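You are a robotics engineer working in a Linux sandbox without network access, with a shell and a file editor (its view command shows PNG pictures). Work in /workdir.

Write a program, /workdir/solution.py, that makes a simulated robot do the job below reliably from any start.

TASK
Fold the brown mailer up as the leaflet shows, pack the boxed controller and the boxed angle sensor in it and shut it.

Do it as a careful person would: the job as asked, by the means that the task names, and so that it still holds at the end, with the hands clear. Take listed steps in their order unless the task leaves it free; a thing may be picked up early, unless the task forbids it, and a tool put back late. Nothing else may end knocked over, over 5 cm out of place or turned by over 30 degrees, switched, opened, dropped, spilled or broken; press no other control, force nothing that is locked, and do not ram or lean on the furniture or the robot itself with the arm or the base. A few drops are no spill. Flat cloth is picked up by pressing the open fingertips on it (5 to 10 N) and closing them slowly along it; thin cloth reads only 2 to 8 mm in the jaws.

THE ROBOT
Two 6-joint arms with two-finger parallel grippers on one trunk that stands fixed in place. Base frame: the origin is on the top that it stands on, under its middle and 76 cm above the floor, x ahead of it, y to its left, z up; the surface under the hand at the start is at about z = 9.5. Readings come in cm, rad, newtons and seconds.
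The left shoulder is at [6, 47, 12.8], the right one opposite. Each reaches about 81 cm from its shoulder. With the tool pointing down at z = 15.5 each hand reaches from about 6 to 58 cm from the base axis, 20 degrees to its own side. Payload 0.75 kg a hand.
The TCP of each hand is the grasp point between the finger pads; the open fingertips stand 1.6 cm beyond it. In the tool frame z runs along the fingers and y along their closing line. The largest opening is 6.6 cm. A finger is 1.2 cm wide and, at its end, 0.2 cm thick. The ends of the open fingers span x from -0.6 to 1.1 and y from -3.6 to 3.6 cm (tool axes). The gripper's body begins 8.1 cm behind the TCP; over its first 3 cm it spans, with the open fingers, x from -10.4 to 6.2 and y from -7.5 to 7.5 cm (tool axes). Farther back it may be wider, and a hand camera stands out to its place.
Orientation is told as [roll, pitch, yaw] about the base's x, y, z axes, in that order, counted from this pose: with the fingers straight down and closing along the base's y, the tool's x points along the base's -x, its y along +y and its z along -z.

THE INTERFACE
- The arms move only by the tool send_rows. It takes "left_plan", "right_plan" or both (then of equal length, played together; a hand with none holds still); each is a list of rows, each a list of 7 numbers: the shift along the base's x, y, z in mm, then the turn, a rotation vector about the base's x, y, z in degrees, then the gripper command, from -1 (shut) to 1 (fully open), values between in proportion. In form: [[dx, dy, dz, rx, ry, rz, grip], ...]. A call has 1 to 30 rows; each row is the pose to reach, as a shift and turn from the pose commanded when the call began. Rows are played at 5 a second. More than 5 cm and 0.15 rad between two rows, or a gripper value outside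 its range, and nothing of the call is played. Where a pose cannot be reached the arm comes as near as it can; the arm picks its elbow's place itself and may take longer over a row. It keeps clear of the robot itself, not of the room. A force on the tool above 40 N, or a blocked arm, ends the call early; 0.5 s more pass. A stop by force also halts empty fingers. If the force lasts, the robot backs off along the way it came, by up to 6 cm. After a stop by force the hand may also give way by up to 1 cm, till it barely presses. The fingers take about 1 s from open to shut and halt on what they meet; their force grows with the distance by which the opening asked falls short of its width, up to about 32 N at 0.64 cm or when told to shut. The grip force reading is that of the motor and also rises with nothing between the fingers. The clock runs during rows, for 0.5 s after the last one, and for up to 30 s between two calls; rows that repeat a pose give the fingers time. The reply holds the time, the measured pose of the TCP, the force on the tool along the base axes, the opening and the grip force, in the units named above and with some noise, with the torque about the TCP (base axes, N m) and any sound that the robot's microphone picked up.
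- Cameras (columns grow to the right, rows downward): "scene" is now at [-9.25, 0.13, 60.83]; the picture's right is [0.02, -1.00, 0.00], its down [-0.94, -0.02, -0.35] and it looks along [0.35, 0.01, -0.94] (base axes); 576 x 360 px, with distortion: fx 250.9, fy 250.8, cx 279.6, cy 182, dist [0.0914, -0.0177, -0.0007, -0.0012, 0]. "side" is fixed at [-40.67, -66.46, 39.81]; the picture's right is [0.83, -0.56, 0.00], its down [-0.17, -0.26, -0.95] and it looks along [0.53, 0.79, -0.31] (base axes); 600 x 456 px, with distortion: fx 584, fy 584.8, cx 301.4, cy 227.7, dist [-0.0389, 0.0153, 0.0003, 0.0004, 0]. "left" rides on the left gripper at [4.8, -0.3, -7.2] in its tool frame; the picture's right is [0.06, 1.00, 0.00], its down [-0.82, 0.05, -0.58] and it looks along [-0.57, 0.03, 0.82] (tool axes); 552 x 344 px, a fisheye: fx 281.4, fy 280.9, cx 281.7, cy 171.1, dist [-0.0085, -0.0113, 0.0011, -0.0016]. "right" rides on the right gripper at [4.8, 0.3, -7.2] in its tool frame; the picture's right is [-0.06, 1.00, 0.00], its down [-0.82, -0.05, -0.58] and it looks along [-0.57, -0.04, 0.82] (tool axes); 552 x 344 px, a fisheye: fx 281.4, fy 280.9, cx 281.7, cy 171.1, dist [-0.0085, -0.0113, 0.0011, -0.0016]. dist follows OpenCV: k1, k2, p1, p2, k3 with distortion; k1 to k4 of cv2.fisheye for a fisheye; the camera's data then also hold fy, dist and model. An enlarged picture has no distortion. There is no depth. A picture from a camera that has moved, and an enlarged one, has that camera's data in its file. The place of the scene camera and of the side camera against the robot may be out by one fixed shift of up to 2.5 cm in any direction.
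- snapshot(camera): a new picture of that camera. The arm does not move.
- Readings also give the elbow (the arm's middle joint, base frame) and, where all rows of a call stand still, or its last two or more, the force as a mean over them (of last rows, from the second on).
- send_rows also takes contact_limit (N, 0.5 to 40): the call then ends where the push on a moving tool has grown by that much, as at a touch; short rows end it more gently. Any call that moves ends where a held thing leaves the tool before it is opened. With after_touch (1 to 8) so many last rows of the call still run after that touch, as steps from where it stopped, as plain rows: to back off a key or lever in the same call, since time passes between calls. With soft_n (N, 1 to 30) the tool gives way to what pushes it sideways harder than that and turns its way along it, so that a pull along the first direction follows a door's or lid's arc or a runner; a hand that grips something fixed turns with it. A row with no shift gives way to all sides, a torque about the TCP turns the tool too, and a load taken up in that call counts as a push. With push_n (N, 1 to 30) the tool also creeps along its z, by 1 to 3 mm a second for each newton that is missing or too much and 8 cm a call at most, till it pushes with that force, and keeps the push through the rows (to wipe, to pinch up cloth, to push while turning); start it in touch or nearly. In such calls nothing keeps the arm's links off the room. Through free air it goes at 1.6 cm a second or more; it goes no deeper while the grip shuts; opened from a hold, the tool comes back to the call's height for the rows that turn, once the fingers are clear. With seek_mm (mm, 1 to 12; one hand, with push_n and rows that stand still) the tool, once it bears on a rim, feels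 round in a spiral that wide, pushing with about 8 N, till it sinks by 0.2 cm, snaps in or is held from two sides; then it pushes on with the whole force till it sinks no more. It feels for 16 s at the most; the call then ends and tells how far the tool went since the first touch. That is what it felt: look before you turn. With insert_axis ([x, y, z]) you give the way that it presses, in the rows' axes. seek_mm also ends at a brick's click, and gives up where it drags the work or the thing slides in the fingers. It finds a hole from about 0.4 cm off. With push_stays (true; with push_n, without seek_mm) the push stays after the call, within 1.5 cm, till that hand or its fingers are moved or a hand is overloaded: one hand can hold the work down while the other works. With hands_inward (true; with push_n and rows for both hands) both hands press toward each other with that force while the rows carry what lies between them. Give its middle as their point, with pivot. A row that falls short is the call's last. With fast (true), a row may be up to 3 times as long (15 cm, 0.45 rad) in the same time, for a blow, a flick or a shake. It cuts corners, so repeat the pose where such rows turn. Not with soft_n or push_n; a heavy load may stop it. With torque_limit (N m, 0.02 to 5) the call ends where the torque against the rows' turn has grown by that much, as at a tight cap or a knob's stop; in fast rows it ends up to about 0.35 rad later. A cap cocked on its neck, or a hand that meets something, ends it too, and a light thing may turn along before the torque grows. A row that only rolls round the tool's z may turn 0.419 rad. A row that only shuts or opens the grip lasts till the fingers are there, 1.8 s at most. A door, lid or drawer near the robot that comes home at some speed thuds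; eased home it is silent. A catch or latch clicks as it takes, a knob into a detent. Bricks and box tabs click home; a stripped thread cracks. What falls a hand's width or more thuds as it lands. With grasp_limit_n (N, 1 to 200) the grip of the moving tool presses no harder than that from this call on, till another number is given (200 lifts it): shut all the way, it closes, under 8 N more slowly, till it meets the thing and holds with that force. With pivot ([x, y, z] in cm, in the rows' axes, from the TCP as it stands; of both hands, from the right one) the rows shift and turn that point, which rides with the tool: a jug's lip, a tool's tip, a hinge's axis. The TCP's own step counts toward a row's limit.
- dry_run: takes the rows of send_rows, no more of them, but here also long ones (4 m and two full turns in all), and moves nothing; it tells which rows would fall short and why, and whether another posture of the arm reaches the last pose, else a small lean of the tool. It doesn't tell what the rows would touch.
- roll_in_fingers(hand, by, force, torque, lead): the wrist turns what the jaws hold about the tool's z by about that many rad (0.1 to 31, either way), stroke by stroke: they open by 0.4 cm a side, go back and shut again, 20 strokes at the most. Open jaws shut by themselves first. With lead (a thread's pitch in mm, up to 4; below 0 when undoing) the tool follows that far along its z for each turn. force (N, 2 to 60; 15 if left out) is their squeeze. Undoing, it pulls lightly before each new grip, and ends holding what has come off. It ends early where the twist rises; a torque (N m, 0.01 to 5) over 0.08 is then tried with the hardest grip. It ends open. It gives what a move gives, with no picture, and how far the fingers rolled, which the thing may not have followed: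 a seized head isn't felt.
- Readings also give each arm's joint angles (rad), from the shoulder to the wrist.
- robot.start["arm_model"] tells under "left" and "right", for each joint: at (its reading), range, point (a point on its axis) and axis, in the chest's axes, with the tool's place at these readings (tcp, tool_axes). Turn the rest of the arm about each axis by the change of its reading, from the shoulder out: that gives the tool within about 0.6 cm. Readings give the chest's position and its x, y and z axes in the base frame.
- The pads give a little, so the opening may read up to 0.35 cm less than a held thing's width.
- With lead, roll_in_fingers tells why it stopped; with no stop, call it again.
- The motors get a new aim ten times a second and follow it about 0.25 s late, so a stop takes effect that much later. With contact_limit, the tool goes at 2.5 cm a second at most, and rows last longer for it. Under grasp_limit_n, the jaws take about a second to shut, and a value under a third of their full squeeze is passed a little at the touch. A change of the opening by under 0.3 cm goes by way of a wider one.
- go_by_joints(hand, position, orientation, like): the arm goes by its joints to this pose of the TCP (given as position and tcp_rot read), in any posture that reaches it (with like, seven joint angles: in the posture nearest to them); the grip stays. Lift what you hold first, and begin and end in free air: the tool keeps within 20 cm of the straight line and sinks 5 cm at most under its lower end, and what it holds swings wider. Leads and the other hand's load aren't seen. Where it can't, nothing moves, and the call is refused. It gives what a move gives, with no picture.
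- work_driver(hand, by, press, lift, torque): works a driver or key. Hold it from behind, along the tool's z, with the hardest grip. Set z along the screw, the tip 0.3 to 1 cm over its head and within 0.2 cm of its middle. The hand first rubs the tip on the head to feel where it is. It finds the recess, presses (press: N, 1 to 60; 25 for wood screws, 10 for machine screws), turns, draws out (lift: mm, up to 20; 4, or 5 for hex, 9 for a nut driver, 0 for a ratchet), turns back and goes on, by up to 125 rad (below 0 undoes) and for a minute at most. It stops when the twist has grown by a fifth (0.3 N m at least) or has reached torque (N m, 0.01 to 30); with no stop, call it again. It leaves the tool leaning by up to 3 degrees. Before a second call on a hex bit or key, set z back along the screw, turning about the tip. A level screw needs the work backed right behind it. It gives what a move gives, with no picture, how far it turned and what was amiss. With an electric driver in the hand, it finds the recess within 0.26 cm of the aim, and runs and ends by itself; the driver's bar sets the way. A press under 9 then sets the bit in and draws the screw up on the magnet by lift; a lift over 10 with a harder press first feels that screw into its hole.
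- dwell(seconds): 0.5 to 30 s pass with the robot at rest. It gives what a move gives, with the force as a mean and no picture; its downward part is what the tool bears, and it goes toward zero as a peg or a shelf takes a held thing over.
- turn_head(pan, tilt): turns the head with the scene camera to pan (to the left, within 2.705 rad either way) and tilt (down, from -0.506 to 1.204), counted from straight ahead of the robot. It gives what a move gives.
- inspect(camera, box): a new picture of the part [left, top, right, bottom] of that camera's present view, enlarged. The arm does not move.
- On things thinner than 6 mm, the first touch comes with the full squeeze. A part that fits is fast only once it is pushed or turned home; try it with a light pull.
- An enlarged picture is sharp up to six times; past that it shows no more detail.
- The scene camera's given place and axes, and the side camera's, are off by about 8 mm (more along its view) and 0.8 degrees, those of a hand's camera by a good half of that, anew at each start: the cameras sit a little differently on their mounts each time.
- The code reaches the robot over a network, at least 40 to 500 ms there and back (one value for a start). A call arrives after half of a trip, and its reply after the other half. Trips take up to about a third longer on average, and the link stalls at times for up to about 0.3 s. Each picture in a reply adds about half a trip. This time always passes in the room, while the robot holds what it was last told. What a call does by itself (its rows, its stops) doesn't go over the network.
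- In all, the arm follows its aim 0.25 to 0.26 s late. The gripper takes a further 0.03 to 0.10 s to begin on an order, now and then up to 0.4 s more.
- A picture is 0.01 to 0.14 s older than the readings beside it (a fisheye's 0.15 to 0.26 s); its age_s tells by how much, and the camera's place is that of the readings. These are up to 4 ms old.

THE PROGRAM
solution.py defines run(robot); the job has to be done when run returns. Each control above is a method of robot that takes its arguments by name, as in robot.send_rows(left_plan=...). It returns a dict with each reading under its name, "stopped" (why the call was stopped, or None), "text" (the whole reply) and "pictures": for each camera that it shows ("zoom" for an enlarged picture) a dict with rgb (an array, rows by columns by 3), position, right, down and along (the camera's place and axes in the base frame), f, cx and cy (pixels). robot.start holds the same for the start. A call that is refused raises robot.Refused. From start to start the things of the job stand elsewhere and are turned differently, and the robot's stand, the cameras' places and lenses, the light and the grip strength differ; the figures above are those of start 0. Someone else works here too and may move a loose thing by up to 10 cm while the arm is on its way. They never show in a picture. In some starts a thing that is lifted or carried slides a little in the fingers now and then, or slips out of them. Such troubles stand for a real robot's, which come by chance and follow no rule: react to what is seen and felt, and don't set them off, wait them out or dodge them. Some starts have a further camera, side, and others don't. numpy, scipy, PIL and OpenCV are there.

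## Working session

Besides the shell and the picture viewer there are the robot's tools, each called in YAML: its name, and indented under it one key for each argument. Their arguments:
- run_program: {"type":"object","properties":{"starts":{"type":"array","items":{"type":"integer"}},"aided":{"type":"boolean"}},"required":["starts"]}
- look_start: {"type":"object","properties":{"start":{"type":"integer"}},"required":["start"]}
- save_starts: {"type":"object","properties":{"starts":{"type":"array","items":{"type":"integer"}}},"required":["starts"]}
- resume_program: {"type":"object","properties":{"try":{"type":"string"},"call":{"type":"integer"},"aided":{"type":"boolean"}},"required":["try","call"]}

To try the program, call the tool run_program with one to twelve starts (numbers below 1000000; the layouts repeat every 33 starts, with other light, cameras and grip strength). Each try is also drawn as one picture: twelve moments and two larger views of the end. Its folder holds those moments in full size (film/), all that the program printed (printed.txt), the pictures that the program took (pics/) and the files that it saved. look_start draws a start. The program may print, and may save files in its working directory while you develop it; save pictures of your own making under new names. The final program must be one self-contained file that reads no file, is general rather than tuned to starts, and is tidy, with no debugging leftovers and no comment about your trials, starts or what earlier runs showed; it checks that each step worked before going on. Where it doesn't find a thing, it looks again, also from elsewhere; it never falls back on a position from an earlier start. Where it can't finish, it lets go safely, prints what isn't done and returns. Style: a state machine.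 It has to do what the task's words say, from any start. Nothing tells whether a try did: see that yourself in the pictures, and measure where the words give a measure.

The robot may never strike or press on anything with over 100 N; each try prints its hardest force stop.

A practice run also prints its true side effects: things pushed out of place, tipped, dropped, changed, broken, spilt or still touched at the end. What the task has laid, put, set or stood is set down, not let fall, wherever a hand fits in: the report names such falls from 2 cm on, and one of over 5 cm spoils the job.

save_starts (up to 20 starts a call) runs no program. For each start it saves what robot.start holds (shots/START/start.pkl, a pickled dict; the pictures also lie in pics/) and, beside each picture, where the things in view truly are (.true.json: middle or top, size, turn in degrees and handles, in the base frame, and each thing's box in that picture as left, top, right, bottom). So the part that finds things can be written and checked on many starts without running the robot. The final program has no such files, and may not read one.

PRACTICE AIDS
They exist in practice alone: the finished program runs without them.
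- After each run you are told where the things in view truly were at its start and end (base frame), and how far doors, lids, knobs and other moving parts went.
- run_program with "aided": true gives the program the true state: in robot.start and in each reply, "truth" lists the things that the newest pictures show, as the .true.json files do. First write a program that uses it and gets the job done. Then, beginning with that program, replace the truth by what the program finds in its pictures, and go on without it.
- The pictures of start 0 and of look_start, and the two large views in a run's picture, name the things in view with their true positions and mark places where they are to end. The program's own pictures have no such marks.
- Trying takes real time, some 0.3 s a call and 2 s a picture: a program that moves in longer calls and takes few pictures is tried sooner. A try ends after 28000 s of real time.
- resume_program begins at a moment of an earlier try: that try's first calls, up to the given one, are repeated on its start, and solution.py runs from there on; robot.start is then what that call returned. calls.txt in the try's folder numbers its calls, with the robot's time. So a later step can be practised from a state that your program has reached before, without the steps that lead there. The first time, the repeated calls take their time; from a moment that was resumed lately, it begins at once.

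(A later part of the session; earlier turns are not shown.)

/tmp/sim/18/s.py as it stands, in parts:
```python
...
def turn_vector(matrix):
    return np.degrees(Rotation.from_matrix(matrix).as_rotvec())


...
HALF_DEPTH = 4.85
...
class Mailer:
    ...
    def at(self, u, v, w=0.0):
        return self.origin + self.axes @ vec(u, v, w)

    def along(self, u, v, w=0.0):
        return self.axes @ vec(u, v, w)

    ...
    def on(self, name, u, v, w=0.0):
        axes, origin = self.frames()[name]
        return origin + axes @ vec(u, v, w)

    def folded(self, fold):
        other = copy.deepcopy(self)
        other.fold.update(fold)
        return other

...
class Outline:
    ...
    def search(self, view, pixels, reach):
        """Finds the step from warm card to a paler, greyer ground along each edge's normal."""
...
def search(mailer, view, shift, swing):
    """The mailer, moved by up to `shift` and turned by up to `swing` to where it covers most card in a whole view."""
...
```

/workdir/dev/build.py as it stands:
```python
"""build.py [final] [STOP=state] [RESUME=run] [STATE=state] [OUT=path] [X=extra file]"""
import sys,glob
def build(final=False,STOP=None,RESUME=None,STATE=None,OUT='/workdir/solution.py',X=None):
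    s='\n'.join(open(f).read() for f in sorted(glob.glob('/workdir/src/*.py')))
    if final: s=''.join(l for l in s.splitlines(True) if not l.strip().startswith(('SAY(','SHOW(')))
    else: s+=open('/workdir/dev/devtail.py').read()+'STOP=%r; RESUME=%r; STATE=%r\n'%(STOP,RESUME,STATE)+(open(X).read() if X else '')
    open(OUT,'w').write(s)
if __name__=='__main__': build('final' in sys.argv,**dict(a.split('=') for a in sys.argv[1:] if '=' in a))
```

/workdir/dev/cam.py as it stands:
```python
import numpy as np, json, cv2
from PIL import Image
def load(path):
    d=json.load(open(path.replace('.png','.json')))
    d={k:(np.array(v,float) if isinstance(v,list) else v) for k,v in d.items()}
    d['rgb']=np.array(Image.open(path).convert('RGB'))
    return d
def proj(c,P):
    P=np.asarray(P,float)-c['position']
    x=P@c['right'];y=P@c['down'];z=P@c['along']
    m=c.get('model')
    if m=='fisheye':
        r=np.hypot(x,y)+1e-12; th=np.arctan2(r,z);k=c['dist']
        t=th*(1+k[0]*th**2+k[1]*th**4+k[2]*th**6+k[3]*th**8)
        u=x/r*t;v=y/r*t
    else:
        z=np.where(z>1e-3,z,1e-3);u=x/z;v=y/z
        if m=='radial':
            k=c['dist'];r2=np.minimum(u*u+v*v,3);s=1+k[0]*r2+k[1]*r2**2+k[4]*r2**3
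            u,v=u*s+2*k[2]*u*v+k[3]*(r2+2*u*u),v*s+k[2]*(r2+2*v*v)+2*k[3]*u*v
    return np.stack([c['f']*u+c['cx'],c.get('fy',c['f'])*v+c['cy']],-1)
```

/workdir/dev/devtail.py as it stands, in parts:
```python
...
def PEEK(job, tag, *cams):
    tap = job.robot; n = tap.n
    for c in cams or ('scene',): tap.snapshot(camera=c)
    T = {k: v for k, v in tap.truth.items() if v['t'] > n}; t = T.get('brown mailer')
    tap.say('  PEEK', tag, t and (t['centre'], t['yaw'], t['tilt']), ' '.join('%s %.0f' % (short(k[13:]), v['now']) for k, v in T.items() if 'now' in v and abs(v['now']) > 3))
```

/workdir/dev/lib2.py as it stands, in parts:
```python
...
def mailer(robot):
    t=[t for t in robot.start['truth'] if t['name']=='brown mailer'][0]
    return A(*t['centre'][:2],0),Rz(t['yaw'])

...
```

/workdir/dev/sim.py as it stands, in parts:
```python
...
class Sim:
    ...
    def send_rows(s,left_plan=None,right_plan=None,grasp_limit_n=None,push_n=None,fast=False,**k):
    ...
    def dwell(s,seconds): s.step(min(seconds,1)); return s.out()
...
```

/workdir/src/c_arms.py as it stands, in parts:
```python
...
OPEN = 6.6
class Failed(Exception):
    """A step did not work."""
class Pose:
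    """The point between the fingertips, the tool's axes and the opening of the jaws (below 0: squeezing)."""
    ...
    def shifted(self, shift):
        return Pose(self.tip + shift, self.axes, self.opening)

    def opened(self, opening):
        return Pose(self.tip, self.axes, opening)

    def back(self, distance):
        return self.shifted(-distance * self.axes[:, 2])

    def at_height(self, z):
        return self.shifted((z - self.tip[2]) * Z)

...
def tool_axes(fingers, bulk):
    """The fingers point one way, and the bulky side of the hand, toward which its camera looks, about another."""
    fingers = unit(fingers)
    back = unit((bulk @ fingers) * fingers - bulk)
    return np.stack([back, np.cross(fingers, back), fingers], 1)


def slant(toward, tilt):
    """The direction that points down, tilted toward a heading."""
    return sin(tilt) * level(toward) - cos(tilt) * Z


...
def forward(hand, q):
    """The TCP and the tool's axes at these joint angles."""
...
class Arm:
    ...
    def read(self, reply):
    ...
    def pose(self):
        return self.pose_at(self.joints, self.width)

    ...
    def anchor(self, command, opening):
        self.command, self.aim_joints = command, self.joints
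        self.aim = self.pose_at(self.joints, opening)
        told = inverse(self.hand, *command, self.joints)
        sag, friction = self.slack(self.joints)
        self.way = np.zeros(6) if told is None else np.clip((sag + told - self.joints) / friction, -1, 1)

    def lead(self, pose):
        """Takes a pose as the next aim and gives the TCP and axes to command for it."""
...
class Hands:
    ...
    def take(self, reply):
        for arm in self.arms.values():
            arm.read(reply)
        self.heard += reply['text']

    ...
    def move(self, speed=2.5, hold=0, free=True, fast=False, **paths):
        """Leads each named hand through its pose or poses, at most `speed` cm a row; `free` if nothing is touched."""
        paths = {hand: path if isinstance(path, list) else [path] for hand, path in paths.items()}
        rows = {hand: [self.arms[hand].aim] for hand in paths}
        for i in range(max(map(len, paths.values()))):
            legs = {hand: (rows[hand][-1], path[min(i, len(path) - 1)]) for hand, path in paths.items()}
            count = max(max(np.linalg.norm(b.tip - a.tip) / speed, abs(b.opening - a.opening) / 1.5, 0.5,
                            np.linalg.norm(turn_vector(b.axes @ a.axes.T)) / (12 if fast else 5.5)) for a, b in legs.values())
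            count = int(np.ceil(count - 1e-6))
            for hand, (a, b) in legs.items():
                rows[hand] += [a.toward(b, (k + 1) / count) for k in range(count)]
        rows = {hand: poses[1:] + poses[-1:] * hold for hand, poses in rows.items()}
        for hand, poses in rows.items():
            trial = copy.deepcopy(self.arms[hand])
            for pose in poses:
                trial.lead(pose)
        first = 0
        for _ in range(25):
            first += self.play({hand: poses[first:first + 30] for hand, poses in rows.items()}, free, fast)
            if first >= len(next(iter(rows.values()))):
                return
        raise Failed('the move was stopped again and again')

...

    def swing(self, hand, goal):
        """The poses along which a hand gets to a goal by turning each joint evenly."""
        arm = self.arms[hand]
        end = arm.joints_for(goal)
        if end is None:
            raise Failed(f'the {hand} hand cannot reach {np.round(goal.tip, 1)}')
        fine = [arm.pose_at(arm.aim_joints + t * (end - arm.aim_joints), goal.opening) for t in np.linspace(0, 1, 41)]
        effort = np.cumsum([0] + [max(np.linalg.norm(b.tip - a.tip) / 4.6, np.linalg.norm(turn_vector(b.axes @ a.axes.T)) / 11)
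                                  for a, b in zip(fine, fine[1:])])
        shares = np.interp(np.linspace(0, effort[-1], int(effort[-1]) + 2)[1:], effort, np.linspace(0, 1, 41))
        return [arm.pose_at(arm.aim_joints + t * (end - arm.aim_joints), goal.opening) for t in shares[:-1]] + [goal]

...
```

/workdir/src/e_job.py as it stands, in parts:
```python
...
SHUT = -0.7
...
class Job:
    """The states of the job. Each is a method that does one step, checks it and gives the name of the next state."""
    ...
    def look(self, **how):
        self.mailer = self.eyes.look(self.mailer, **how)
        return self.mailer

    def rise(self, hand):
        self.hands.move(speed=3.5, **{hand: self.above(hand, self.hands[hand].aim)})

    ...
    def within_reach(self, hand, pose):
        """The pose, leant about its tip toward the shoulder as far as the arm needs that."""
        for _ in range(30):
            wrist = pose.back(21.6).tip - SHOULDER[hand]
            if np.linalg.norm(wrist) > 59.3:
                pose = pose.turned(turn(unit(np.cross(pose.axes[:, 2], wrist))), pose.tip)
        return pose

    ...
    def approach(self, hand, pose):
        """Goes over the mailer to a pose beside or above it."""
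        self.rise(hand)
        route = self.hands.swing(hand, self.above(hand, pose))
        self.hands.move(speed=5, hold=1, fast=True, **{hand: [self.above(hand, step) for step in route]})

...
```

```bash
cd /workdir && cat $(ls -d runs/* | tail -1)/log.txt | cut -c1-900
```

```text
265 #0 TEXT ['taken']
265 #141 resumed 264.9 exp
265 #141 STATE exp
266 #142 {'stopped': None, 'text': 'time_s: 266.5\nleft_position: [0.47, 18.1, 3.79]\nleft_tcp_rot: [-0.112, -0.002, -1.721]\nleft_ft_force: [1.4, -2.3, 0.9]\nleft_mean force: [0.99, -1.9, 1.64]\nleft_torque: [-0.08, -0.16, -0.02]\nleft_grip_width: 0.72\nleft_finger_force: 16.8\nleft_joint angles: [1.684, 0.01, 0.0, 2.251, 0.145, 0.888, -0.129]\nleft_elbow: [5.52, 40.62, 42.7]\nright_position: [11.75, 11.66, 4.93]\nright_tcp_rot: [0.026, 0.042, -0.091]\nright_ft_force: [-0.6, 1.3, -1.0]\nright_mean force: [-0.53, 1.02, -0.39]\nright_torque: [-0.02, -0.08, -0.03]\nright_grip_width: 0.13\nright_finger_force: 24.3\nright_joint angles: [1.459, 0.997, 0.0, 0.546, 0.044, 1.573, 1.55]\nright_elbow: [9.17, -18.47, 23.89]\nchest position: [-0.0, -0.0, 12.81]\nchest axes: [[1.0, 0.0, 0.0], [0.0, 1.0, 0.0], [0.0, 0.0, 1.0]]\nhead pan, tilt: [0.148, 1.199]', 'time_s': 266.5, 'chest position': [-0.0,
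266 #142   start l tip [ 0.47 18.59  2.04] err [0.17 0.03 0.01] rot [ 0.02 -0.25 -0.3 ] F [ 0.9 -1.2  2.1] w 0.72
266 #142   start r tip [11.06 11.9   3.42] err [0.25 0.34 1.21] rot [ 1.29  0.14 -0.2 ] F [ 0.   0.8 -0.1] w 0.13
268 #143   0.9 l tip [ 0.44 18.6   2.01] err [ 0.14  0.04 -0.02] rot [-0.   -0.31 -0.19] F [ 0.  -0.3  0.7] w 0.88
268 #145   PEEK 0.9 ([8.3, 17.1, 0.2], -9.0, 1) LIW 101 LOW 90 LFE 89 LWT 79 FW 88 LBE 89 BW 61
270 #146   1.3 l tip [ 0.41 18.63  2.  ] err [ 0.1   0.08 -0.03] rot [ 0.03 -0.14 -0.19] F [-0.2 -1.6 -0.6] w 1.26
270 #148   PEEK 1.3 ([8.3, 17.1, 0.2], -9.0, 0) LIW 100 LOW 90 LFE 89 LWT 79 FW 88 LBE 89 BW 61
272 #149   2.0 l tip [ 0.4  18.74  2.02] err [ 0.09  0.18 -0.01] rot [ 0.24 -0.24 -0.18] F [ 0.3  0.  -0.1] w 1.99
272 #151   PEEK 2.0 ([8.3, 17.1, 0.2], -9.0, 0) LIW 100 LOW 90 LFE 89 LWT 79 FW 88 LBE 89 BW 61
274 #152   4.0 l tip [ 0.43 18.71  2.  ] err [ 0.12  0.15 -0.03] rot [ 0.11 -0.33 -0.24] F [-0.5 -2.2 -0.1] w 3.99
274 #154   PEEK 4.0 ([8.3, 17.1, 0.2], -9.0, 0) LIW 100 LOW 90 LFE 89 LWT 79 FW 88 LBE 89 BW 61
277 #157   PEEK free ([8.3, 17.0, 0.2], -8.0, 0) LIW 100 LOW 90 LFE 89 LWT 79 FW 88 LBE 89 BW 61 L 8
280 #158   0 l tip [ 0.57 18.3   6.67] err [ 0.14 -0.24  0.26] rot [-1.13  0.01 -0.08] F [ 1.4 -0.7  3.5] w 0.0
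280 #160   PEEK 0 ([8.3, 17.0, 0.2], -8.0, 0) LIW 98 LOW 90 LFE 89 LWT 81 FW 88 LBE 89 BW 61 L 8
281 #161 TEXT ['heard: click']
281 #161   0.3 l tip [ 0.54 18.25  6.51] err [ 0.11 -0.29  0.4 ] rot [-1.4   0.13  0.01] F [1.1 0.3 8.7] w 0.0
281 #163   PEEK 0.3 ([8.4, 17.0, 0.2], -8.0, 0) LIW 94 LOW 90 LFE 89 LWT 85 FW 88 LBE 89 BW 61 L 8
283 #164   0.6 l tip [ 0.53 18.25  6.45] err [ 0.1  -0.29  0.64] rot [-1.52  0.15  0.11] F [ 1.1  2.2 14.5] w 0.0
283 #166   PEEK 0.6 ([8.4, 17.0, 0.2], -8.0, 0) LIW 87 LOW 90 LFE 89 LWT 92 FW 88 LBE 89 BW 61 L 8
284 #167   0.9 l tip [ 0.53 18.23  6.43] err [ 0.1  -0.31  0.93] rot [-1.63  0.18  0.11] F [ 2.1  6.6 26. ] w 0.0
284 #169   PEEK 0.9 ([8.4, 17.0, 0.2], -8.0, 0) LIW 86 LOW 90 LFE 89 LWT 93 FW 88 LBE 89 BW 61 L 8
286 #170   1.2 l tip [ 0.52 18.21  6.42] err [ 0.09 -0.33  1.22] rot [-1.86  0.22  0.15] F [ 5.4  8.5 33.6] w 0.0
286 #172   PEEK 1.2 ([8.3, 17.0, 0.2], -8.0, 0) LIW 86 LOW 90 LFE 89 LWT 94 FW 88 LBE 89 BW 61 L 8
287 #175   PEEK end ([8.4, 17.0, 0.2], -8.0, 0) LIW 87 LOW 90 LFE 89 LWT 93 FW 88 LBE 89 BW 61 L 8
287 #175   end l tip [ 0.44 18.31  9.56] err [ 0.01 -0.22  0.16] rot [-0.95 -0.22  0.01] F [-0.3 -0.2 -2.3] w 0.0
287 #175   end r tip [11.08 11.89  3.42] err [0.27 0.33 1.21] rot [ 1.29  0.14 -0.08] F [ 0.2 -1.   0.7] w 0.13
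287 #175 END done cpu 41
```

```bash
cd /workdir && python3 - <<'E'
p='src/c_arms.py'; s=open(p).read()
a=s.index("        first = 0\n"); b=s.index("    def swing(")
s=s[:a]+'''        first, count = 0, len(next(iter(rows.values())))
        aims = {hand: [arm.aim] * count for hand, arm in self.arms.items()}
        for _ in range(25):
            played = self.play({hand: poses[first:first + 30] for hand, poses in rows.items()}, free, fast)
            first += played
            if first >= count:
                return
            if played < 30:
                rows = {**aims, **rows}
        raise Failed('the move was stopped again and again')

    def play(self, rows, free, fast):
        """Sends one call's rows and tells how many were played; card slipping past idle fingers only interrupts them."""
        plans, before = {}, {hand: self.arms[hand].joints for hand in rows}
        for hand, poses in rows.items():
            arm = self.arms[hand]
            origin, start_axes = arm.command
            plans[hand + '_plan'] = [
                [*(10 * (tcp - origin)).tolist(), *turn_vector(axes @ start_axes.T).tolist(),
                 float(np.clip(2 * pose.opening / OPEN - 1, -1, 1))] for pose in poses for tcp, axes in [arm.lead(pose)]]
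        reply = self.robot.send_rows(**plans, fast=fast)
        self.take(reply)
        if not reply['stopped']:
            for hand in rows if free else ():
                arm = self.arms[hand]
                arm.drift += 0.35 * (arm.joints - arm.aim_joints) * (abs(arm.joints - before[hand]) > 0.004)
            return 30
        for hand, arm in self.arms.items():
            arm.anchor(forward(hand, arm.joints), arm.aim.opening)
        slipped = re.search(r'row (\\d+) \\((\\w+) hand\\): the held thing left', reply['stopped'])
        if not slipped or slipped[2] == self.holder:
            raise Failed(f'the move was stopped: {reply["stopped"]}')
        return int(slipped[1]) - 1

'''+s[b:]
open(p,'w').write(s)
E
cat > /tmp/x1.py <<'E'
def exp(self):
    R = self.hands['right']; R.anchor(forward('right', R.joints), SHUT)
    self.mailer = self.mailer.folded({f'left {p}': 90 for p in ('outer wall', 'wall top', 'inner wall', 'front ear', 'back ear')})
    self.hands.move(speed=0.5, free=False, right=R.aim.shifted(-0.8 * Z))
    self.rise('left')
    def under(angle):
        ahead = self.mailer.yaw - 90
        tip = self.mailer.folded({'back wall': angle}).on('left lid wing', -6, 13, -0.4)
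        return Pose(tip, tool_axes(slant(ahead + 40, 70), Z), SHUT)
    self.approach('left', under(50).back(6))
    self.hands.move(left=[under(50).back(6), under(50)])
    for a in (70, 80, 90, 97):
        self.hands.move(speed=0.6, free=False, hold=1, left=under(a)); SHOW(a, 'left'); PEEK(self, a, 'scene')
    self.hands.move(speed=1, free=False, hold=1, left=under(50)); PEEK(self, 'released', 'scene')
    self.hands.move(left=under(50).back(6))
    self.hands.holder = None
    p = R.pose
    self.hands.move(free=False, right=[p.opened(SHUT), p.opened(0.6), p.opened(1.6), p.opened(4.4), self.within_reach('right', p.opened(4.4).back(5.5))])
    PEEK(self, 'R off', 'scene', 'right')
    self.robot.dwell(seconds=10)
    PEEK(self, 'R off', 'scene', 'right')
    return 'done'
Job.exp = exp
E
python3 dev/build.py RESUME=036_start6 X=/tmp/x1.py STATE=exp; tail -1 runs/036_start6/calls.txt
```

```text
175 287.7 s snapshot
```

resume_program:
  try: "036_start6"
  call: 175
  aided: true

```text
start 6: the program ran to its end; ended at 294 s after 4 calls; force stops 0; side effects: mailer front is still touched; picture: runs/037_start6/film.png
truly, at the start (base frame, cm): brown mailer middle [10.2, 20.3, 0.1], turned -81.0 degrees; boxed controller middle [19.2, -19.4, 1.4], turned -35.0 degrees; brown mailer inside top [10.6, 20.3, 0.3], turned -81.0 degrees; boxed angle sensor middle [14.2, -26.6, 1.4], turned -35.0 degrees; red crocodile clip middle [40.9, -7.8, 20.3], turned -85.0 degrees; red battery lead middle [34.3, -5.0, 12.0]; lead battery middle [44.3, -8.1, 14.9], turned -85.0 degrees; mailer leaflet middle [48.7, 32.6, 13.3], turned -86.0 degrees; red motor switch middle [28.8, -21.0, 11.8], turned to 12.0 degrees (shut -12.0, open 12.0); black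 battery lead middle [40.1, -22.7, 13.5]; black switch box middle [28.8, -21.0, 10.5], turned -90.0 degrees; grey usb plug middle [47.6, -19.5, 11.7], turned 75.0 degrees; grey usb cable middle [49.0, -1.1, 4.1]; loose-ended white wire middle [40.4, -27.4, 12.0]; blue controller board middle [46.9, -24.5, 14.4], turned 57.0 degrees; thin red wire middle [42.2, -27.9, 11.8]
truly, at the end (base frame, cm): brown mailer middle [8.4, 17.3, 0.1], turned -9.0 degrees; boxed controller middle [19.2, -19.4, 1.4], turned -35.0 degrees; brown mailer inside top [8.4, 17.7, 0.3], turned -9.0 degrees; boxed angle sensor middle [14.2, -26.6, 1.4], turned -35.0 degrees; brown mailer front wall middle [7.6, 12.4, 3.2], turned to 87.8 degrees (shut 90.0, open 0.0); brown mailer right front ear middle [17.6, 10.9, 3.1], turned to -0.0 degrees (shut 90.0, open 0.0); brown mailer right outer wall middle [19.6, 15.6, 0.2], turned to 0.6 degrees (shut 90.0, open 0.0); brown mailer back wall middle [9.3, 23.6, 2.9], turned to 61.3 degrees (shut 90.0, open 0.0); brown mailer left front ear middle [0.1, 15.6, 3.2], turned to 89.4 degrees (shut 90.0, open 0.0); brown mailer right wall top middle [23.0, 15.1, 0.2], turned to -0.0 degrees (shut 90.0, open 0.0); brown mailer left inner wall middle [0.8, 18.4, 3.3], turned to 86.6 degrees (shut 90.0, open 0.0); brown mailer right back ear middle [19.2, 22.1, 2.7], turned to -1.1 degrees (shut 90.0, open 0.0); brown mailer left wall top middle [0.5, 18.5, 6.4], turned to 92.7 degrees (shut 90.0, open 0.0); brown mailer left outer wall middle [0.2, 18.5, 3.3], turned to 89.5 degrees (shut 90.0, open 0.0); brown mailer tuck flap middle [10.2, 29.3, 17.1], turned to 1.2 degrees (shut 90.0, open 0.0); brown mailer left back ear middle [1.2, 22.9, 3.7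], turned to 89.2 degrees (shut 90.0, open 0.0)
truly, parts that move: red motor switch turns from -12 (shut) to 12 (open) degrees: 12 at the start, 12 to 12 on the way, 12 at the end; brown mailer left inner wall turns from 90 (shut) to 0 (open) degrees: 102.3 at the start, 85.7 to 102.3 on the way, 86.6 at the end; brown mailer left outer wall turns from 90 (shut) to 0 (open) degrees: 90.3 at the start, 89.5 to 90.3 on the way, 89.5 at the end; brown mailer left front ear turns from 90 (shut) to 0 (open) degrees: 89.8 at the start, 89.4 to 89.8 on the way, 89.4 at the end; brown mailer left wall top turns from 90 (shut) to 0 (open) degrees: 78.1 at the start, 78.1 to 93.6 on the way, 92.7 at the end; brown mailer front wall turns from 90 (shut) to 0 (open) degrees: 88.3 at the start, 87.8 to 88.3 on the way, 87.8 at the end; brown mailer left back ear turns from 90 (shut) to 0 (open) degrees: 89.9 at the start, 89.2 to 89.9 on the way, 89.2 at the end; brown mailer right front ear turns from 90 (shut) to 0 (open) degrees: -0 at the start, -0 to -0 on the way, -0 at the end
EXC <run_path>.Failed: the left hand cannot reach [ 0.9 33.1 21.8] | 1203:run > 1226:exp > 596:move > 548:lead
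```

```bash
cd /workdir && cat $(ls -d runs/* | tail -1)/log.txt | cut -c1-200
```

```text
288 #0 TEXT ['taken']
288 #175 resumed 287.4 exp
288 #175 STATE exp
294 #179 EXC <run_path>.Failed: the left hand cannot reach [ 0.9 33.1 21.8] | 1203:run > 1226:exp > 596:move > 548:lead
```

```bash
cd /workdir && cat > /tmp/x1.py <<'E'
def exp(self):
    R = self.hands['right']; R.anchor(forward('right', R.joints), SHUT)
    self.mailer = self.mailer.folded({f'left {p}': 90 for p in ('outer wall', 'wall top', 'inner wall', 'front ear', 'back ear')})
    self.hands.move(speed=0.5, free=False, right=R.aim.shifted(-0.8 * Z))
    self.hands.move(left=self.hands['left'].aim.opened(SHUT).at_height(14))
    def under(v):
        return Pose(self.mailer.at(-4.5, v, 17.5), tool_axes(slant(-10, 15), -X), SHUT)
    self.approach('left', under(16.5))
    self.hands.move(left=[under(16.5).shifted(4 * Z), under(16.5)])
    for a in (11, 7, 4, 1.5):
        self.hands.move(speed=0.8, free=False, hold=1, left=under(a)); SHOW(a, 'left'); PEEK(self, a, 'scene')
    self.hands.move(speed=1, free=False, hold=1, left=under(16.5)); PEEK(self, 'released', 'scene')
    self.hands.holder = None
    p = R.pose
    self.hands.move(free=False, right=[p.opened(SHUT), p.opened(0.6), p.opened(1.6), p.opened(4.4), self.within_reach('right', p.opened(4.4).back(5.5))])
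    PEEK(self, 'R off', 'scene', 'right')
    self.robot.dwell(seconds=10)
    PEEK(self, 'R off', 'scene', 'right')
    return 'done'
Job.exp = exp
E
python3 dev/sim.py 18 resume=turn_to_right_side state=exp X=/tmp/x1.py | cut -c1-200
```

```text
start 18 t 219 peak 1 {'name': 'brown mailer', 'centre': [6.6, 25.6, 15.4], 'yaw': -89.9, 'tilt': 7} FW 78 BW 79 L 3 LFE 88 LBE 88 LOW 88 LWT 89 LIW 92 {'left'}
199 #113 STATE exp
208 #119   11 l tip [ 5.58 28.21 17.65] err [-0.01  0.   -0.01] rot [ 0.04  0.01 -0.01] F [-0.1 -0.  -0.3] w 0.66
208 #120   PEEK 11 ([6.2, 20.1, 15.2], -89.9, 13) FW 78 BW 78 LFE 88 LBE 88 LOW 88 LWT 89 LIW 92
210 #121   7 l tip [ 5.   24.26 17.62] err [-0.    0.   -0.02] rot [ 0.04  0.01 -0.01] F [-0.   0.  -0.6] w 0.66
210 #122   PEEK 7 ([5.5, 16.2, 15.2], -89.9, 12) FW 78 BW 78 LFE 88 LBE 88 LOW 88 LWT 89 LIW 92
211 #123   4 l tip [ 4.56 21.29 17.6 ] err [-0.    0.   -0.02] rot [ 0.04  0.01 -0.01] F [ 0.1 -0.  -0.3] w 0.66
211 #124   PEEK 4 ([5.0, 13.2, 15.2], -89.9, 12) FW 78 BW 79 LFE 88 LBE 88 LOW 88 LWT 89 LIW 92
213 #125   1.5 l tip [ 4.19 18.82 17.6 ] err [-0.01  0.   -0.01] rot [ 0.04  0.01 -0.01] F [ 0.2 -0.1 -0.2] w 0.64
213 #126   PEEK 1.5 ([4.6, 10.7, 15.2], -89.9, 11) FW 78 BW 79 LFE 88 LBE 88 LOW 88 LWT 89 LIW 93
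216 #128   PEEK released ([6.8, 25.6, 15.3], -89.9, 9) FW 78 BW 79 LFE 88 LBE 88 LOW 88 LWT 89 LIW 92
218 #131   PEEK R off ([6.7, 25.6, 15.4], -89.9, 8) FW 78 BW 79 LFE 88 LBE 88 LOW 88 LWT 89 LIW 93
219 #134   PEEK R off ([6.6, 25.6, 15.4], -89.9, 7) FW 78 BW 79 LFE 88 LBE 88 LOW 88 LWT 89 LIW 92
219 #134 END done cpu 9
11 s
```

```bash
cd /workdir && python3 dev/build.py RESUME=036_start6 X=/tmp/x1.py STATE=exp
```

```text
(no output)
```

resume_program:
  try: "036_start6"
  call: 175
  aided: true

```text
start 6: the program ran to its end; ended at 322 s after 21 calls; force stops 0; side effects: none; picture: runs/038_start6/film.png
truly, at the start (base frame, cm): brown mailer middle [10.2, 20.3, 0.1], turned -81.0 degrees; boxed controller middle [19.2, -19.4, 1.4], turned -35.0 degrees; brown mailer inside top [10.6, 20.3, 0.3], turned -81.0 degrees; boxed angle sensor middle [14.2, -26.6, 1.4], turned -35.0 degrees; red crocodile clip middle [40.9, -7.8, 20.3], turned -85.0 degrees; red battery lead middle [34.3, -5.0, 12.0]; lead battery middle [44.3, -8.1, 14.9], turned -85.0 degrees; mailer leaflet middle [48.7, 32.6, 13.3], turned -86.0 degrees; red motor switch middle [28.8, -21.0, 11.8], turned to 12.0 degrees (shut -12.0, open 12.0); black battery lead middle [40.1, -22.7, 13.5]; black switch box middle [28.8, -21.0, 10.5], turned -90.0 degrees; grey usb plug middle [47.6, -19.5, 11.7], turned 75.0 degrees; grey usb cable middle [49.0, -1.1, 4.1]; loose-ended white wire middle [40.4, -27.4, 12.0]; blue controller board middle [46.9, -24.5, 14.4], turned 57.0 degrees; thin red wire middle [42.2, -27.9, 11.8]
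truly, at the end (base frame, cm): brown mailer middle [8.4, 17.3, 0.1], turned -8.0 degrees; boxed controller middle [19.2, -19.4, 1.4], turned -35.0 degrees; brown mailer inside top [8.4, 17.7, 0.3], turned -8.0 degrees; boxed angle sensor middle [14.2, -26.6, 1.4], turned -35.0 degrees; brown mailer tuck flap middle [9.4, 25.2, 18.1], turned to 1.4 degrees (shut 90.0, open 0.0); brown mailer front wall middle [7.7, 12.5, 3.2], turned to 90.8 degrees (shut 90.0, open 0.0); brown mailer right front ear middle [17.7, 11.2, 3.1], turned to -0.0 degrees (shut 90.0, open 0.0); brown mailer left lid wing middle [0.0, 26.1, 10.6], turned to 0.4 degrees (shut 90.0, open 0.0); brown mailer lid middle [9.4, 24.9, 10.6], turned to 20.6 degrees (shut 90.0, open 0.0); brown mailer right lid wing middle [18.8, 23.6, 10.6], turned to 0.1 degrees (shut 90.0, open 0.0); brown mailer left wall top middle [0.5, 18.4, 6.4], turned to 91.8 degrees (shut 90.0, open 0.0); brown mailer right outer wall middle [19.6, 15.8, 0.1], turned to 0.1 degrees (shut 90.0, open 0.0); brown mailer back wall middle [9.2, 23.4, 3.0], turned to 66.3 degrees (shut 90.0, open 0.0); brown mailer left front ear middle [0.1, 15.7, 3.1], turned to 89.4 degrees (shut 90.0, open 0.0); brown mailer right back ear middle [19.1, 22.0, 2.8], turned to -1.1 degrees (shut 90.0, open 0.0); brown mailer left inner wall middle [0.8, 18.3, 3.3], turned to 87.5 degrees (shut 90.0, open 0.0)
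truly, parts that move: red motor switch turns from -12 (shut) to 12 (open) degrees: 12 at the start, 12 to 12 on the way, 12 at the end; brown mailer front wall turns from 90 (shut) to 0 (open) degrees: 88.2 at the start, 87.9 to 91.2 on the way, 90.8 at the end; brown mailer left wall top turns from 90 (shut) to 0 (open) degrees: 92.7 at the start, 91.8 to 92.7 on the way, 91.8 at the end; brown mailer right front ear turns from 90 (shut) to 0 (open) degrees: -0 at the start, -0 to -0 on the way, -0 at the end; brown mailer left inner wall turns from 90 (shut) to 0 (open) degrees: 86.6 at the start, 86.6 to 87.5 on the way, 87.5 at the end; brown mailer left outer wall turns from 90 (shut) to 0 (open) degrees: 89.5 at the start, 89.5 to 89.5 on the way, 89.5 at the end; brown mailer left front ear turns from 90 (shut) to 0 (open) degrees: 89.4 at the start, 89.4 to 89.4 on the way, 89.4 at the end; brown mailer left back ear turns from 90 (shut) to 0 (open) degrees: 89.2 at the start, 89.2 to 89.2 on the way, 89.2 at the end
```

```bash
cd /workdir && cat $(ls -d runs/* | tail -1)/log.txt | cut -c1-200
```

```text
288 #0 TEXT ['taken']
288 #175 resumed 287.4 exp
288 #175 STATE exp
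297 #181   11 l tip [ 5.28 28.9  17.49] err [-0.15 -0.01 -0.11] rot [ 0.58  0.25 -0.11] F [ 0.2  2.3 -0.2] w 0.0
297 #182   PEEK 11 ([8.4, 17.3, 0.1], -9.0, 0) FW 88 LWT 93 LIW 87 LFE 89 BW 63 L 20 TF 3
300 #183   7 l tip [ 4.64 25.01 17.67] err [-0.19  0.06  0.06] rot [ 0.8   0.33 -0.3 ] F [ 0.2  2.4 -1.4] w 0.0
300 #184   PEEK 7 ([8.4, 17.3, 0.3], -8.0, 1) FW 89 LWT 93 LIW 87 LFE 89 BW 64 L 32 TF 5
301 #185   4 l tip [ 4.14 22.02 17.63] err [-0.25  0.03  0.03] rot [ 0.46  0.34 -0.34] F [ 0.6  2.3 -0.5] w 0.0
301 #186   PEEK 4 ([8.3, 17.3, 0.5], -8.0, 4) FW 91 LWT 92 LIW 87 LFE 89 BW 65 L 39 TF 5
303 #187   1.5 l tip [ 3.68 19.77 17.5 ] err [-0.34  0.26 -0.1 ] rot [ 0.37  0.46 -0.29] F [ 0.6  3.2 -1.2] w 0.0
303 #188   PEEK 1.5 ([8.3, 17.3, 0.5], -7.0, 5) FW 91 LWT 92 LFE 89 BW 66 L 47 TF 4
307 #190   PEEK released ([8.3, 17.3, 0.4], -8.0, 3) FW 91 LWT 92 LIW 88 LFE 89 BW 66 L 22
311 #193   PEEK R off ([8.4, 17.3, 0.1], -8.0, 0) FW 91 LWT 92 LIW 88 LFE 89 BW 66 L 21
322 #196   PEEK R off ([8.4, 17.3, 0.1], -8.0, 0) FW 91 LWT 92 LIW 88 LFE 89 BW 66 L 21
322 #196 END done cpu 39
```

```bash
cd /workdir && cat > /tmp/x1.py <<'E'
def exp(self):
    R = self.hands['right']; R.anchor(forward('right', R.joints), SHUT)
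    self.mailer = self.mailer.folded({f'left {p}': 90 for p in ('outer wall', 'wall top', 'inner wall', 'front ear', 'back ear')})
    self.hands.move(speed=0.5, free=False, right=R.aim.shifted(-0.8 * Z))
    self.hands.move(free=False, left=[self.hands['left'].aim.opened(3), self.hands['left'].aim.opened(3).at_height(14)])
    self.look()
    def behind(a):
        tip = self.mailer.folded({'back wall': a}).on('back wall', -6, HALF_DEPTH + 5, -0.25)
        return Pose(tip, tool_axes(slant(self.mailer.yaw - 22, 66), Z), SHUT)
    away = self.mailer.along(-9, 0, 2)
    self.approach('left', behind(45).shifted(away))
    self.hands.move(left=[behind(45).shifted(away), behind(45)])
    for a in (60, 70, 78, 86, 94, 102, 110):
        self.hands.move(speed=0.6, free=False, hold=1, left=behind(a)); SHOW(a); PEEK(self, a, 'scene')
    self.hands.move(speed=1, free=False, hold=1, left=behind(55)); PEEK(self, 'released', 'scene')
    self.hands.move(left=behind(55).shifted(away))
    self.robot.dwell(seconds=10)
    PEEK(self, 'R off', 'scene', 'left')
    return 'done'
Job.exp = exp
E
python3 dev/sim.py 18 resume=roll_side stop=turn_to_right_side >/dev/null; python3 dev/sim.py 18 resume=turn_to_right_side state=exp X=/tmp/x1.py | cut -c1-200 | grep -v " r tip"
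```

```text
start 18 t 221 peak 0 {'name': 'brown mailer', 'centre': [8.1, 14.6, 0.1], 'yaw': 2.9, 'tilt': 0} FW 76 BW 77 L 3 LFE 88 LBE 88 LOW 88 LWT 82 LIW 83 {'left'}
199 #113 STATE exp
202 #116   look 230 1.00 at [ 7.99 16.82  0.1 ] yaw -8.6 err [-0.01 -0.08  0.  ] 0.1 tilt 0 FW 90/78 BW 76/76 LFE 90/88 LBE 90/88 LOW 90/88 LWT 90/83 LIW 90/83
210 #120   60 l tip [ 3.19 25.2   4.31] err [ 0.    0.01 -0.01] rot [ 0.02 -0.01  0.02] F [ 0.   0.  -0.1] w 0.0
210 #121   PEEK 60 ([8.0, 16.8, 0.1], -8.3, 0) FW 76 BW 76 LFE 88 LBE 88 LOW 88 LWT 83 LIW 83
212 #122   70 l tip [ 3.08 24.44  4.72] err [ 0.    0.01 -0.01] rot [ 0.02 -0.01  0.02] F [ 0.   0.1 -0.1] w 0.0
212 #123   PEEK 70 ([8.0, 16.4, 0.1], -6.1, 0) FW 76 BW 76 L 3 LFE 88 LBE 88 LOW 88 LWT 83 LIW 83
213 #124   78 l tip [ 2.98 23.78  4.94] err [ 0.01  0.01 -0.01] rot [ 0.02 -0.01  0.02] F [ 0.   0.1 -0.1] w 0.0
213 #125   PEEK 78 ([8.0, 16.0, 0.1], -4.3, 0) FW 76 BW 77 L 3 LFE 88 LBE 88 LOW 88 LWT 83 LIW 83
214 #126   86 l tip [ 2.88 23.1   5.11] err [0.   0.01 0.03] rot [-0.05  0.06  0.03] F [ 0.   0.1 -0. ] w 0.0
214 #127   PEEK 86 ([8.0, 15.7, 0.1], -2.5, 0) FW 76 BW 77 L 3 LFE 88 LBE 88 LOW 88 LWT 83 LIW 83
215 #128   94 l tip [ 2.8  22.43  5.14] err [0.03 0.02 0.03] rot [-0.02 -0.1   0.06] F [ 0.   0.1 -0. ] w 0.0
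215 #129   PEEK 94 ([8.1, 15.3, 0.1], -0.6, 0) FW 76 BW 77 L 3 LFE 88 LBE 88 LOW 88 LWT 83 LIW 83
216 #130   102 l tip [ 2.67 21.73  5.05] err [ 0.01  0.01 -0.01] rot [ 0.02 -0.01  0.02] F [ 0.   0.1 -0. ] w 0.0
216 #131   PEEK 102 ([8.1, 15.0, 0.1], 1.2, 0) FW 76 BW 77 L 3 LFE 88 LBE 88 LOW 88 LWT 83 LIW 83
217 #132   110 l tip [ 2.57 21.06  4.88] err [ 0.01  0.01 -0.01] rot [ 0.02 -0.01  0.03] F [ 0.   0.1 -0. ] w 0.0
217 #133   PEEK 110 ([8.1, 14.6, 0.1], 2.9, 0) FW 76 BW 77 LFE 88 LBE 88 LOW 88 LWT 83 LIW 83
219 #135   PEEK released ([8.1, 14.6, 0.1], 2.9, 0) FW 76 BW 77 LFE 88 LBE 88 LOW 88 LWT 82 LIW 83
221 #139   PEEK R off ([8.1, 14.6, 0.1], 2.9, 0) FW 76 BW 77 LFE 88 LBE 88 LOW 88 LWT 82 LIW 83
221 #139 END done cpu 9
10 s
```

```bash
cd /workdir && sed -i 's/self.hands.move(free=False, left=\[self.hands\[.left.\].aim.opened(3).*/pass/' /tmp/x1.py && python3 dev/build.py RESUME=036_start6 X=/tmp/x1.py STATE=exp
```

```text
(no output)
```

resume_program:
  try: "036_start6"
  call: 175
  aided: true

```text
start 6: the program ran to its end; ended at 323 s after 25 calls; force stops 0; side effects: mailer front is still touched; picture: runs/039_start6/film.png
truly, at the start (base frame, cm): brown mailer middle [10.2, 20.3, 0.1], turned -81.0 degrees; boxed controller middle [19.2, -19.4, 1.4], turned -35.0 degrees; brown mailer inside top [10.6, 20.3, 0.3], turned -81.0 degrees; boxed angle sensor middle [14.2, -26.6, 1.4], turned -35.0 degrees; red crocodile clip middle [40.9, -7.8, 20.3], turned -85.0 degrees; red battery lead middle [34.3, -5.0, 12.0]; lead battery middle [44.3, -8.1, 14.9], turned -85.0 degrees; mailer leaflet middle [48.7, 32.6, 13.3], turned -86.0 degrees; red motor switch middle [28.8, -21.0, 11.8], turned to 12.0 degrees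 (shut -12.0, open 12.0); black battery lead middle [40.1, -22.7, 13.5]; black switch box middle [28.8, -21.0, 10.5], turned -90.0 degrees; grey usb plug middle [47.6, -19.5, 11.7], turned 75.0 degrees; grey usb cable middle [49.0, -1.1, 4.1]; loose-ended white wire middle [40.4, -27.4, 12.0]; blue controller board middle [46.9, -24.5, 14.4], turned 57.0 degrees; thin red wire middle [42.2, -27.9, 11.8]
truly, at the end (base frame, cm): brown mailer middle [8.4, 17.3, 0.4], turned -8.0 degrees; boxed controller middle [19.2, -19.4, 1.4], turned -35.0 degrees; brown mailer inside top [8.5, 17.7, 0.5], turned -8.0 degrees; boxed angle sensor middle [14.2, -26.6, 1.4], turned -35.0 degrees; brown mailer front wall middle [7.7, 12.3, 3.3], turned to 89.6 degrees (shut 90.0, open 0.0); brown mailer right front ear middle [17.7, 10.9, 3.1], turned to -0.0 degrees (shut 90.0, open 0.0); brown mailer left lid wing middle [0.2, 26.4, 11.2], turned to -0.8 degrees (shut 90.0, open 0.0); brown mailer right outer wall middle [19.7, 15.6, 0.3], turned to 0.5 degrees (shut 90.0, open 0.0); brown mailer left back ear middle [1.2, 22.2, 4.1], turned to 89.8 degrees (shut 90.0, open 0.0); brown mailer back wall middle [9.3, 23.1, 3.5], turned to 69.2 degrees (shut 90.0, open 0.0); brown mailer left front ear middle [0.2, 15.6, 3.3], turned to 89.4 degrees (shut 90.0, open 0.0); brown mailer right back ear middle [19.3, 21.6, 3.2], turned to -1.1 degrees (shut 90.0, open 0.0); brown mailer right wall top middle [23.0, 15.1, 0.3], turned to -0.0 degrees (shut 90.0, open 0.0); brown mailer left inner wall middle [0.9, 18.3, 3.7], turned to 94.7 degrees (shut 90.0, open 0.0); brown mailer left wall top middle [0.6, 18.2, 6.7], turned to 84.6 degrees (shut 90.0, open 0.0); brown mailer left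 outer wall middle [0.3, 18.3, 3.6], turned to 89.5 degrees (shut 90.0, open 0.0)
truly, parts that move: red motor switch turns from -12 (shut) to 12 (open) degrees: 12 at the start, 12 to 12 on the way, 12 at the end; brown mailer front wall turns from 90 (shut) to 0 (open) degrees: 88.2 at the start, 87.9 to 91.2 on the way, 89.6 at the end; brown mailer left wall top turns from 90 (shut) to 0 (open) degrees: 92.7 at the start, 84.6 to 92.7 on the way, 84.6 at the end; brown mailer right front ear turns from 90 (shut) to 0 (open) degrees: -0 at the start, -0 to -0 on the way, -0 at the end; brown mailer left inner wall turns from 90 (shut) to 0 (open) degrees: 86.6 at the start, 86.6 to 94.7 on the way, 94.7 at the end; brown mailer left outer wall turns from 90 (shut) to 0 (open) degrees: 89.5 at the start, 89.5 to 89.6 on the way, 89.5 at the end; brown mailer left front ear turns from 90 (shut) to 0 (open) degrees: 89.4 at the start, 89.4 to 89.4 on the way, 89.4 at the end; brown mailer left back ear turns from 90 (shut) to 0 (open) degrees: 89.2 at the start, 89.2 to 89.8 on the way, 89.8 at the end
```

```bash
cd /workdir && cat $(ls -d runs/* | tail -1)/log.txt | cut -c1-200
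```

```text
288 #0 TEXT ['taken']
288 #175 resumed 287.4 exp
288 #175 STATE exp
289 #177   look 144 0.92 at [ 8.39 17.61  0.1 ] yaw -9.0 err [-0.01  0.31  0.  ] 0.0 tilt 0 FW 90/88 BW 60/61 L 10 LFE 90/89 LBE 90/89 LOW 90/90 LWT 90/93 LIW 90/87
297 #180 TEXT ["left hand out of reach, approached as far as the arm can: row 12 (row 12: the arm would meet the robot's body; short by 2.0 cm and 0.0 rad)"]
299 #181   60 l tip [ 2.46 26.16  4.63] err [-1.19  0.14  0.32] rot [ 0.09 -0.24  0.2 ] F [-1.4  2.5 -3. ] w 0.0
299 #181   60 r tip [11.31 12.08  3.4 ] err [0.23 0.19 0.77] rot [ 0.81  0.04 -0.36] F [2.3 4.  1.5] w 0.13
299 #182   PEEK 60 ([8.7, 17.3, 0.3], -9.0, 2) FW 90 LWT 93 LIW 87 LOW 90 LFE 89 LBE 89 BW 64 L 8
300 #183   70 l tip [ 2.39 25.62  5.04] err [-1.13  0.36  0.32] rot [ 0.29 -0.2   0.54] F [-2.4  6.3  0.3] w 0.0
300 #183   70 r tip [11.58 12.02  3.41] err [0.5  0.13 0.78] rot [ 0.69 -0.07 -0.18] F [2.2 0.1 2. ] w 0.13
300 #184   PEEK 70 ([8.8, 17.2, 0.5], -8.0, 4) FW 91 LWT 93 LIW 87 LOW 90 LFE 89 LBE 89 BW 65 L 8
302 #185   78 l tip [ 2.14 25.15  5.18] err [-1.28  0.56  0.24] rot [0.29 0.12 0.65] F [-4.3  9.5  0. ] w 0.0
302 #185   78 r tip [11.72 11.92  3.37] err [0.64 0.02 0.75] rot [ 0.64 -0.18  0.1 ] F [4.2 1.8 6.1] w 0.17
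302 #186   PEEK 78 ([8.8, 17.0, 0.5], -6.0, 5) FW 91 LWT 92 LIW 87 LOW 90 LFE 89 LBE 89 BW 67 L 8
303 #187   86 l tip [ 2.02 24.61  5.33] err [-1.3   0.69  0.26] rot [0.32 0.19 0.61] F [-3.5 11.9 -0.3] w 0.0
303 #187   86 r tip [12.02 11.85  3.39] err [ 0.94 -0.04  0.76] rot [ 0.5  -0.57  0.34] F [ 4.1 -2.4  4.9] w 0.21
303 #188   PEEK 86 ([8.9, 16.9, 0.6], -4.0, 5) FW 91 LWT 91 LIW 89 LOW 90 LFE 89 LBE 89 BW 68 L 8
305 #189   94 l tip [ 1.76 23.97  5.32] err [-1.44  0.74  0.21] rot [0.07 0.08 0.47] F [-4.1 12.4  2.7] w 0.0
305 #189   94 r tip [12.29 11.81  3.36] err [ 1.21 -0.08  0.74] rot [ 0.49 -0.74  0.22] F [ 5.5 -2.7  3.5] w 0.25
305 #190   PEEK 94 ([9.0, 16.7, 0.6], -2.0, 5) FW 91 LWT 90 LIW 90 LOW 90 LFE 89 LBE 89 BW 69 L 8
306 #191   102 l tip [ 1.64 23.26  5.17] err [-1.45  0.72  0.12] rot [0.39 0.65 0.44] F [-8.  14.3  2.6] w 0.0
306 #191   102 r tip [12.72 11.73  3.37] err [ 1.64 -0.16  0.74] rot [ 0.46 -0.97 -0.07] F [ 8.1 -4.9  4.8] w 0.35
306 #192   PEEK 102 ([9.1, 16.4, 0.5], 1.0, 5) FW 91 LWT 88 LIW 91 LOW 90 LFE 89 LBE 89 BW 69 L 8
308 #193   110 l tip [ 1.49 22.51  5.02] err [-1.5   0.64  0.13] rot [0.34 0.54 0.21] F [-8.  14.9  3.4] w 0.0
308 #193   110 r tip [12.93 11.69  3.37] err [ 1.85 -0.2   0.75] rot [ 0.34 -1.13 -0.06] F [ 8.5 -6.2  4.3] w 0.41
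308 #194   PEEK 110 ([9.0, 16.1, 0.5], 4.0, 4) FW 91 LWT 86 LIW 93 LOW 90 LFE 89 LBE 89 BW 70 L 8
310 #196   PEEK released ([8.5, 17.2, 0.5], -8.0, 3) FW 91 LWT 85 LIW 95 LOW 90 LFE 89 LBE 90 BW 70 L 8
322 #200   PEEK R off ([8.4, 17.3, 0.4], -8.0, 2) FW 90 LWT 85 LIW 95 LOW 90 LFE 89 LBE 90 BW 69
322 #200 END done cpu 51
```

```bash
cd /workdir && cat > /tmp/x1.py <<'E'
def exp(self):
    R = self.hands['right']; R.anchor(forward('right', R.joints), SHUT)
    self.mailer = self.mailer.folded({f'left {p}': 90 for p in ('outer wall', 'wall top', 'inner wall', 'front ear', 'back ear')})
    self.hands.move(speed=0.5, free=False, right=R.aim.shifted(-0.8 * Z))
    a = self.hands['left'].aim
    self.hands.move(free=False, left=[a.opened(1), a.opened(2), a.opened(3), a.opened(3).back(8)])
    self.look()
    def behind(a):
        tip = self.mailer.folded({'back wall': a}).on('back wall', -6, HALF_DEPTH + 5.2, -0.25)
        return Pose(tip, tool_axes(slant(self.mailer.yaw - 15, 60), Z), SHUT)
    away = self.mailer.along(-7, 0, 2)
    self.approach('left', behind(45).shifted(away))
    self.hands.move(left=[behind(45).shifted(away), behind(45)])
    for a in (60, 68, 74, 80, 86, 92, 98, 104):
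        self.hands.move(speed=0.6, free=False, hold=1, left=behind(a)); SHOW(a, 'left'); PEEK(self, a, 'scene')
    self.hands.move(speed=1, free=False, hold=1, left=behind(55)); PEEK(self, 'released', 'scene')
    self.hands.move(left=behind(55).shifted(away))
    PEEK(self, 'off', 'scene', 'left')
    return 'done'
Job.exp = exp
E
python3 dev/build.py RESUME=035_start6 X=/tmp/x1.py STATE=exp
```

```text
(no output)
```

resume_program:
  try: "035_start6"
  call: 141
  aided: true

```text
start 6: the program ran to its end; ended at 292 s after 27 calls; force stops 0; side effects: mailer front is still touched; picture: runs/040_start6/film.png
truly, at the start (base frame, cm): brown mailer middle [10.2, 20.3, 0.1], turned -81.0 degrees; boxed controller middle [19.2, -19.4, 1.4], turned -35.0 degrees; brown mailer inside top [10.6, 20.3, 0.3], turned -81.0 degrees; boxed angle sensor middle [14.2, -26.6, 1.4], turned -35.0 degrees; red crocodile clip middle [40.9, -7.8, 20.3], turned -85.0 degrees; red battery lead middle [34.3, -5.0, 12.0]; lead battery middle [44.3, -8.1, 14.9], turned -85.0 degrees; mailer leaflet middle [48.7, 32.6, 13.3], turned -86.0 degrees; red motor switch middle [28.8, -21.0, 11.8], turned to 12.0 degrees (shut -12.0, open 12.0); black battery lead middle [40.1, -22.7, 13.5]; black switch box middle [28.8, -21.0, 10.5], turned -90.0 degrees; grey usb plug middle [47.6, -19.5, 11.7], turned 75.0 degrees; grey usb cable middle [49.0, -1.1, 4.1]; loose-ended white wire middle [40.4, -27.4, 12.0]; blue controller board middle [46.9, -24.5, 14.4], turned 57.0 degrees; thin red wire middle [42.2, -27.9, 11.8]
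truly, at the end (base frame, cm): brown mailer middle [8.5, 17.2, 0.6], turned -9.0 degrees; boxed controller middle [19.2, -19.4, 1.4], turned -35.0 degrees; brown mailer inside top [8.5, 17.6, 0.7], turned -9.0 degrees; boxed angle sensor middle [14.2, -26.6, 1.4], turned -35.0 degrees; brown mailer front wall middle [7.8, 12.2, 3.6], turned to 88.3 degrees (shut 90.0, open 0.0); brown mailer right front ear middle [17.8, 10.7, 3.1], turned to -0.0 degrees (shut 90.0, open 0.0); brown mailer left lid wing middle [0.7, 26.1, 11.6], turned to -1.2 degrees (shut 90.0, open 0.0); brown mailer left back ear middle [1.4, 22.0, 4.4], turned to 90.0 degrees (shut 90.0, open 0.0); brown mailer right outer wall middle [19.7, 15.4, 0.2], turned to 2.0 degrees (shut 90.0, open 0.0); brown mailer left wall top middle [0.9, 18.3, 7.3], turned to 71.3 degrees (shut 90.0, open 0.0); brown mailer left outer wall middle [0.5, 18.4, 4.1], turned to 89.8 degrees (shut 90.0, open 0.0); brown mailer left inner wall middle [1.1, 18.3, 4.3], turned to 107.7 degrees (shut 90.0, open 0.0); brown mailer back wall middle [9.5, 22.9, 3.6], turned to 71.8 degrees (shut 90.0, open 0.0); brown mailer left front ear middle [0.3, 15.5, 3.9], turned to 89.4 degrees (shut 90.0, open 0.0); brown mailer right back ear middle [19.4, 21.4, 3.0], turned to -1.1 degrees (shut 90.0, open 0.0); brown mailer right wall top middle [23.0, 14.9, 0.2], turned to 0.3 degrees (shut 90.0, open 0.0)
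truly, parts that move: red motor switch turns from -12 (shut) to 12 (open) degrees: 12 at the start, 12 to 12 on the way, 12 at the end; brown mailer left inner wall turns from 90 (shut) to 0 (open) degrees: 102.3 at the start, 100.8 to 107.7 on the way, 107.7 at the end; brown mailer left outer wall turns from 90 (shut) to 0 (open) degrees: 90.3 at the start, 89.6 to 90.3 on the way, 89.8 at the end; brown mailer left front ear turns from 90 (shut) to 0 (open) degrees: 89.8 at the start, 89.4 to 89.8 on the way, 89.4 at the end; brown mailer left wall top turns from 90 (shut) to 0 (open) degrees: 78.1 at the start, 71.3 to 78.4 on the way, 71.3 at the end; brown mailer front wall turns from 90 (shut) to 0 (open) degrees: 88.3 at the start, 87.1 to 91.2 on the way, 88.3 at the end; brown mailer left back ear turns from 90 (shut) to 0 (open) degrees: 89.9 at the start, 89.2 to 90 on the way, 90 at the end; brown mailer right front ear turns from 90 (shut) to 0 (open) degrees: -0 at the start, -0 to -0 on the way, -0 at the end
```

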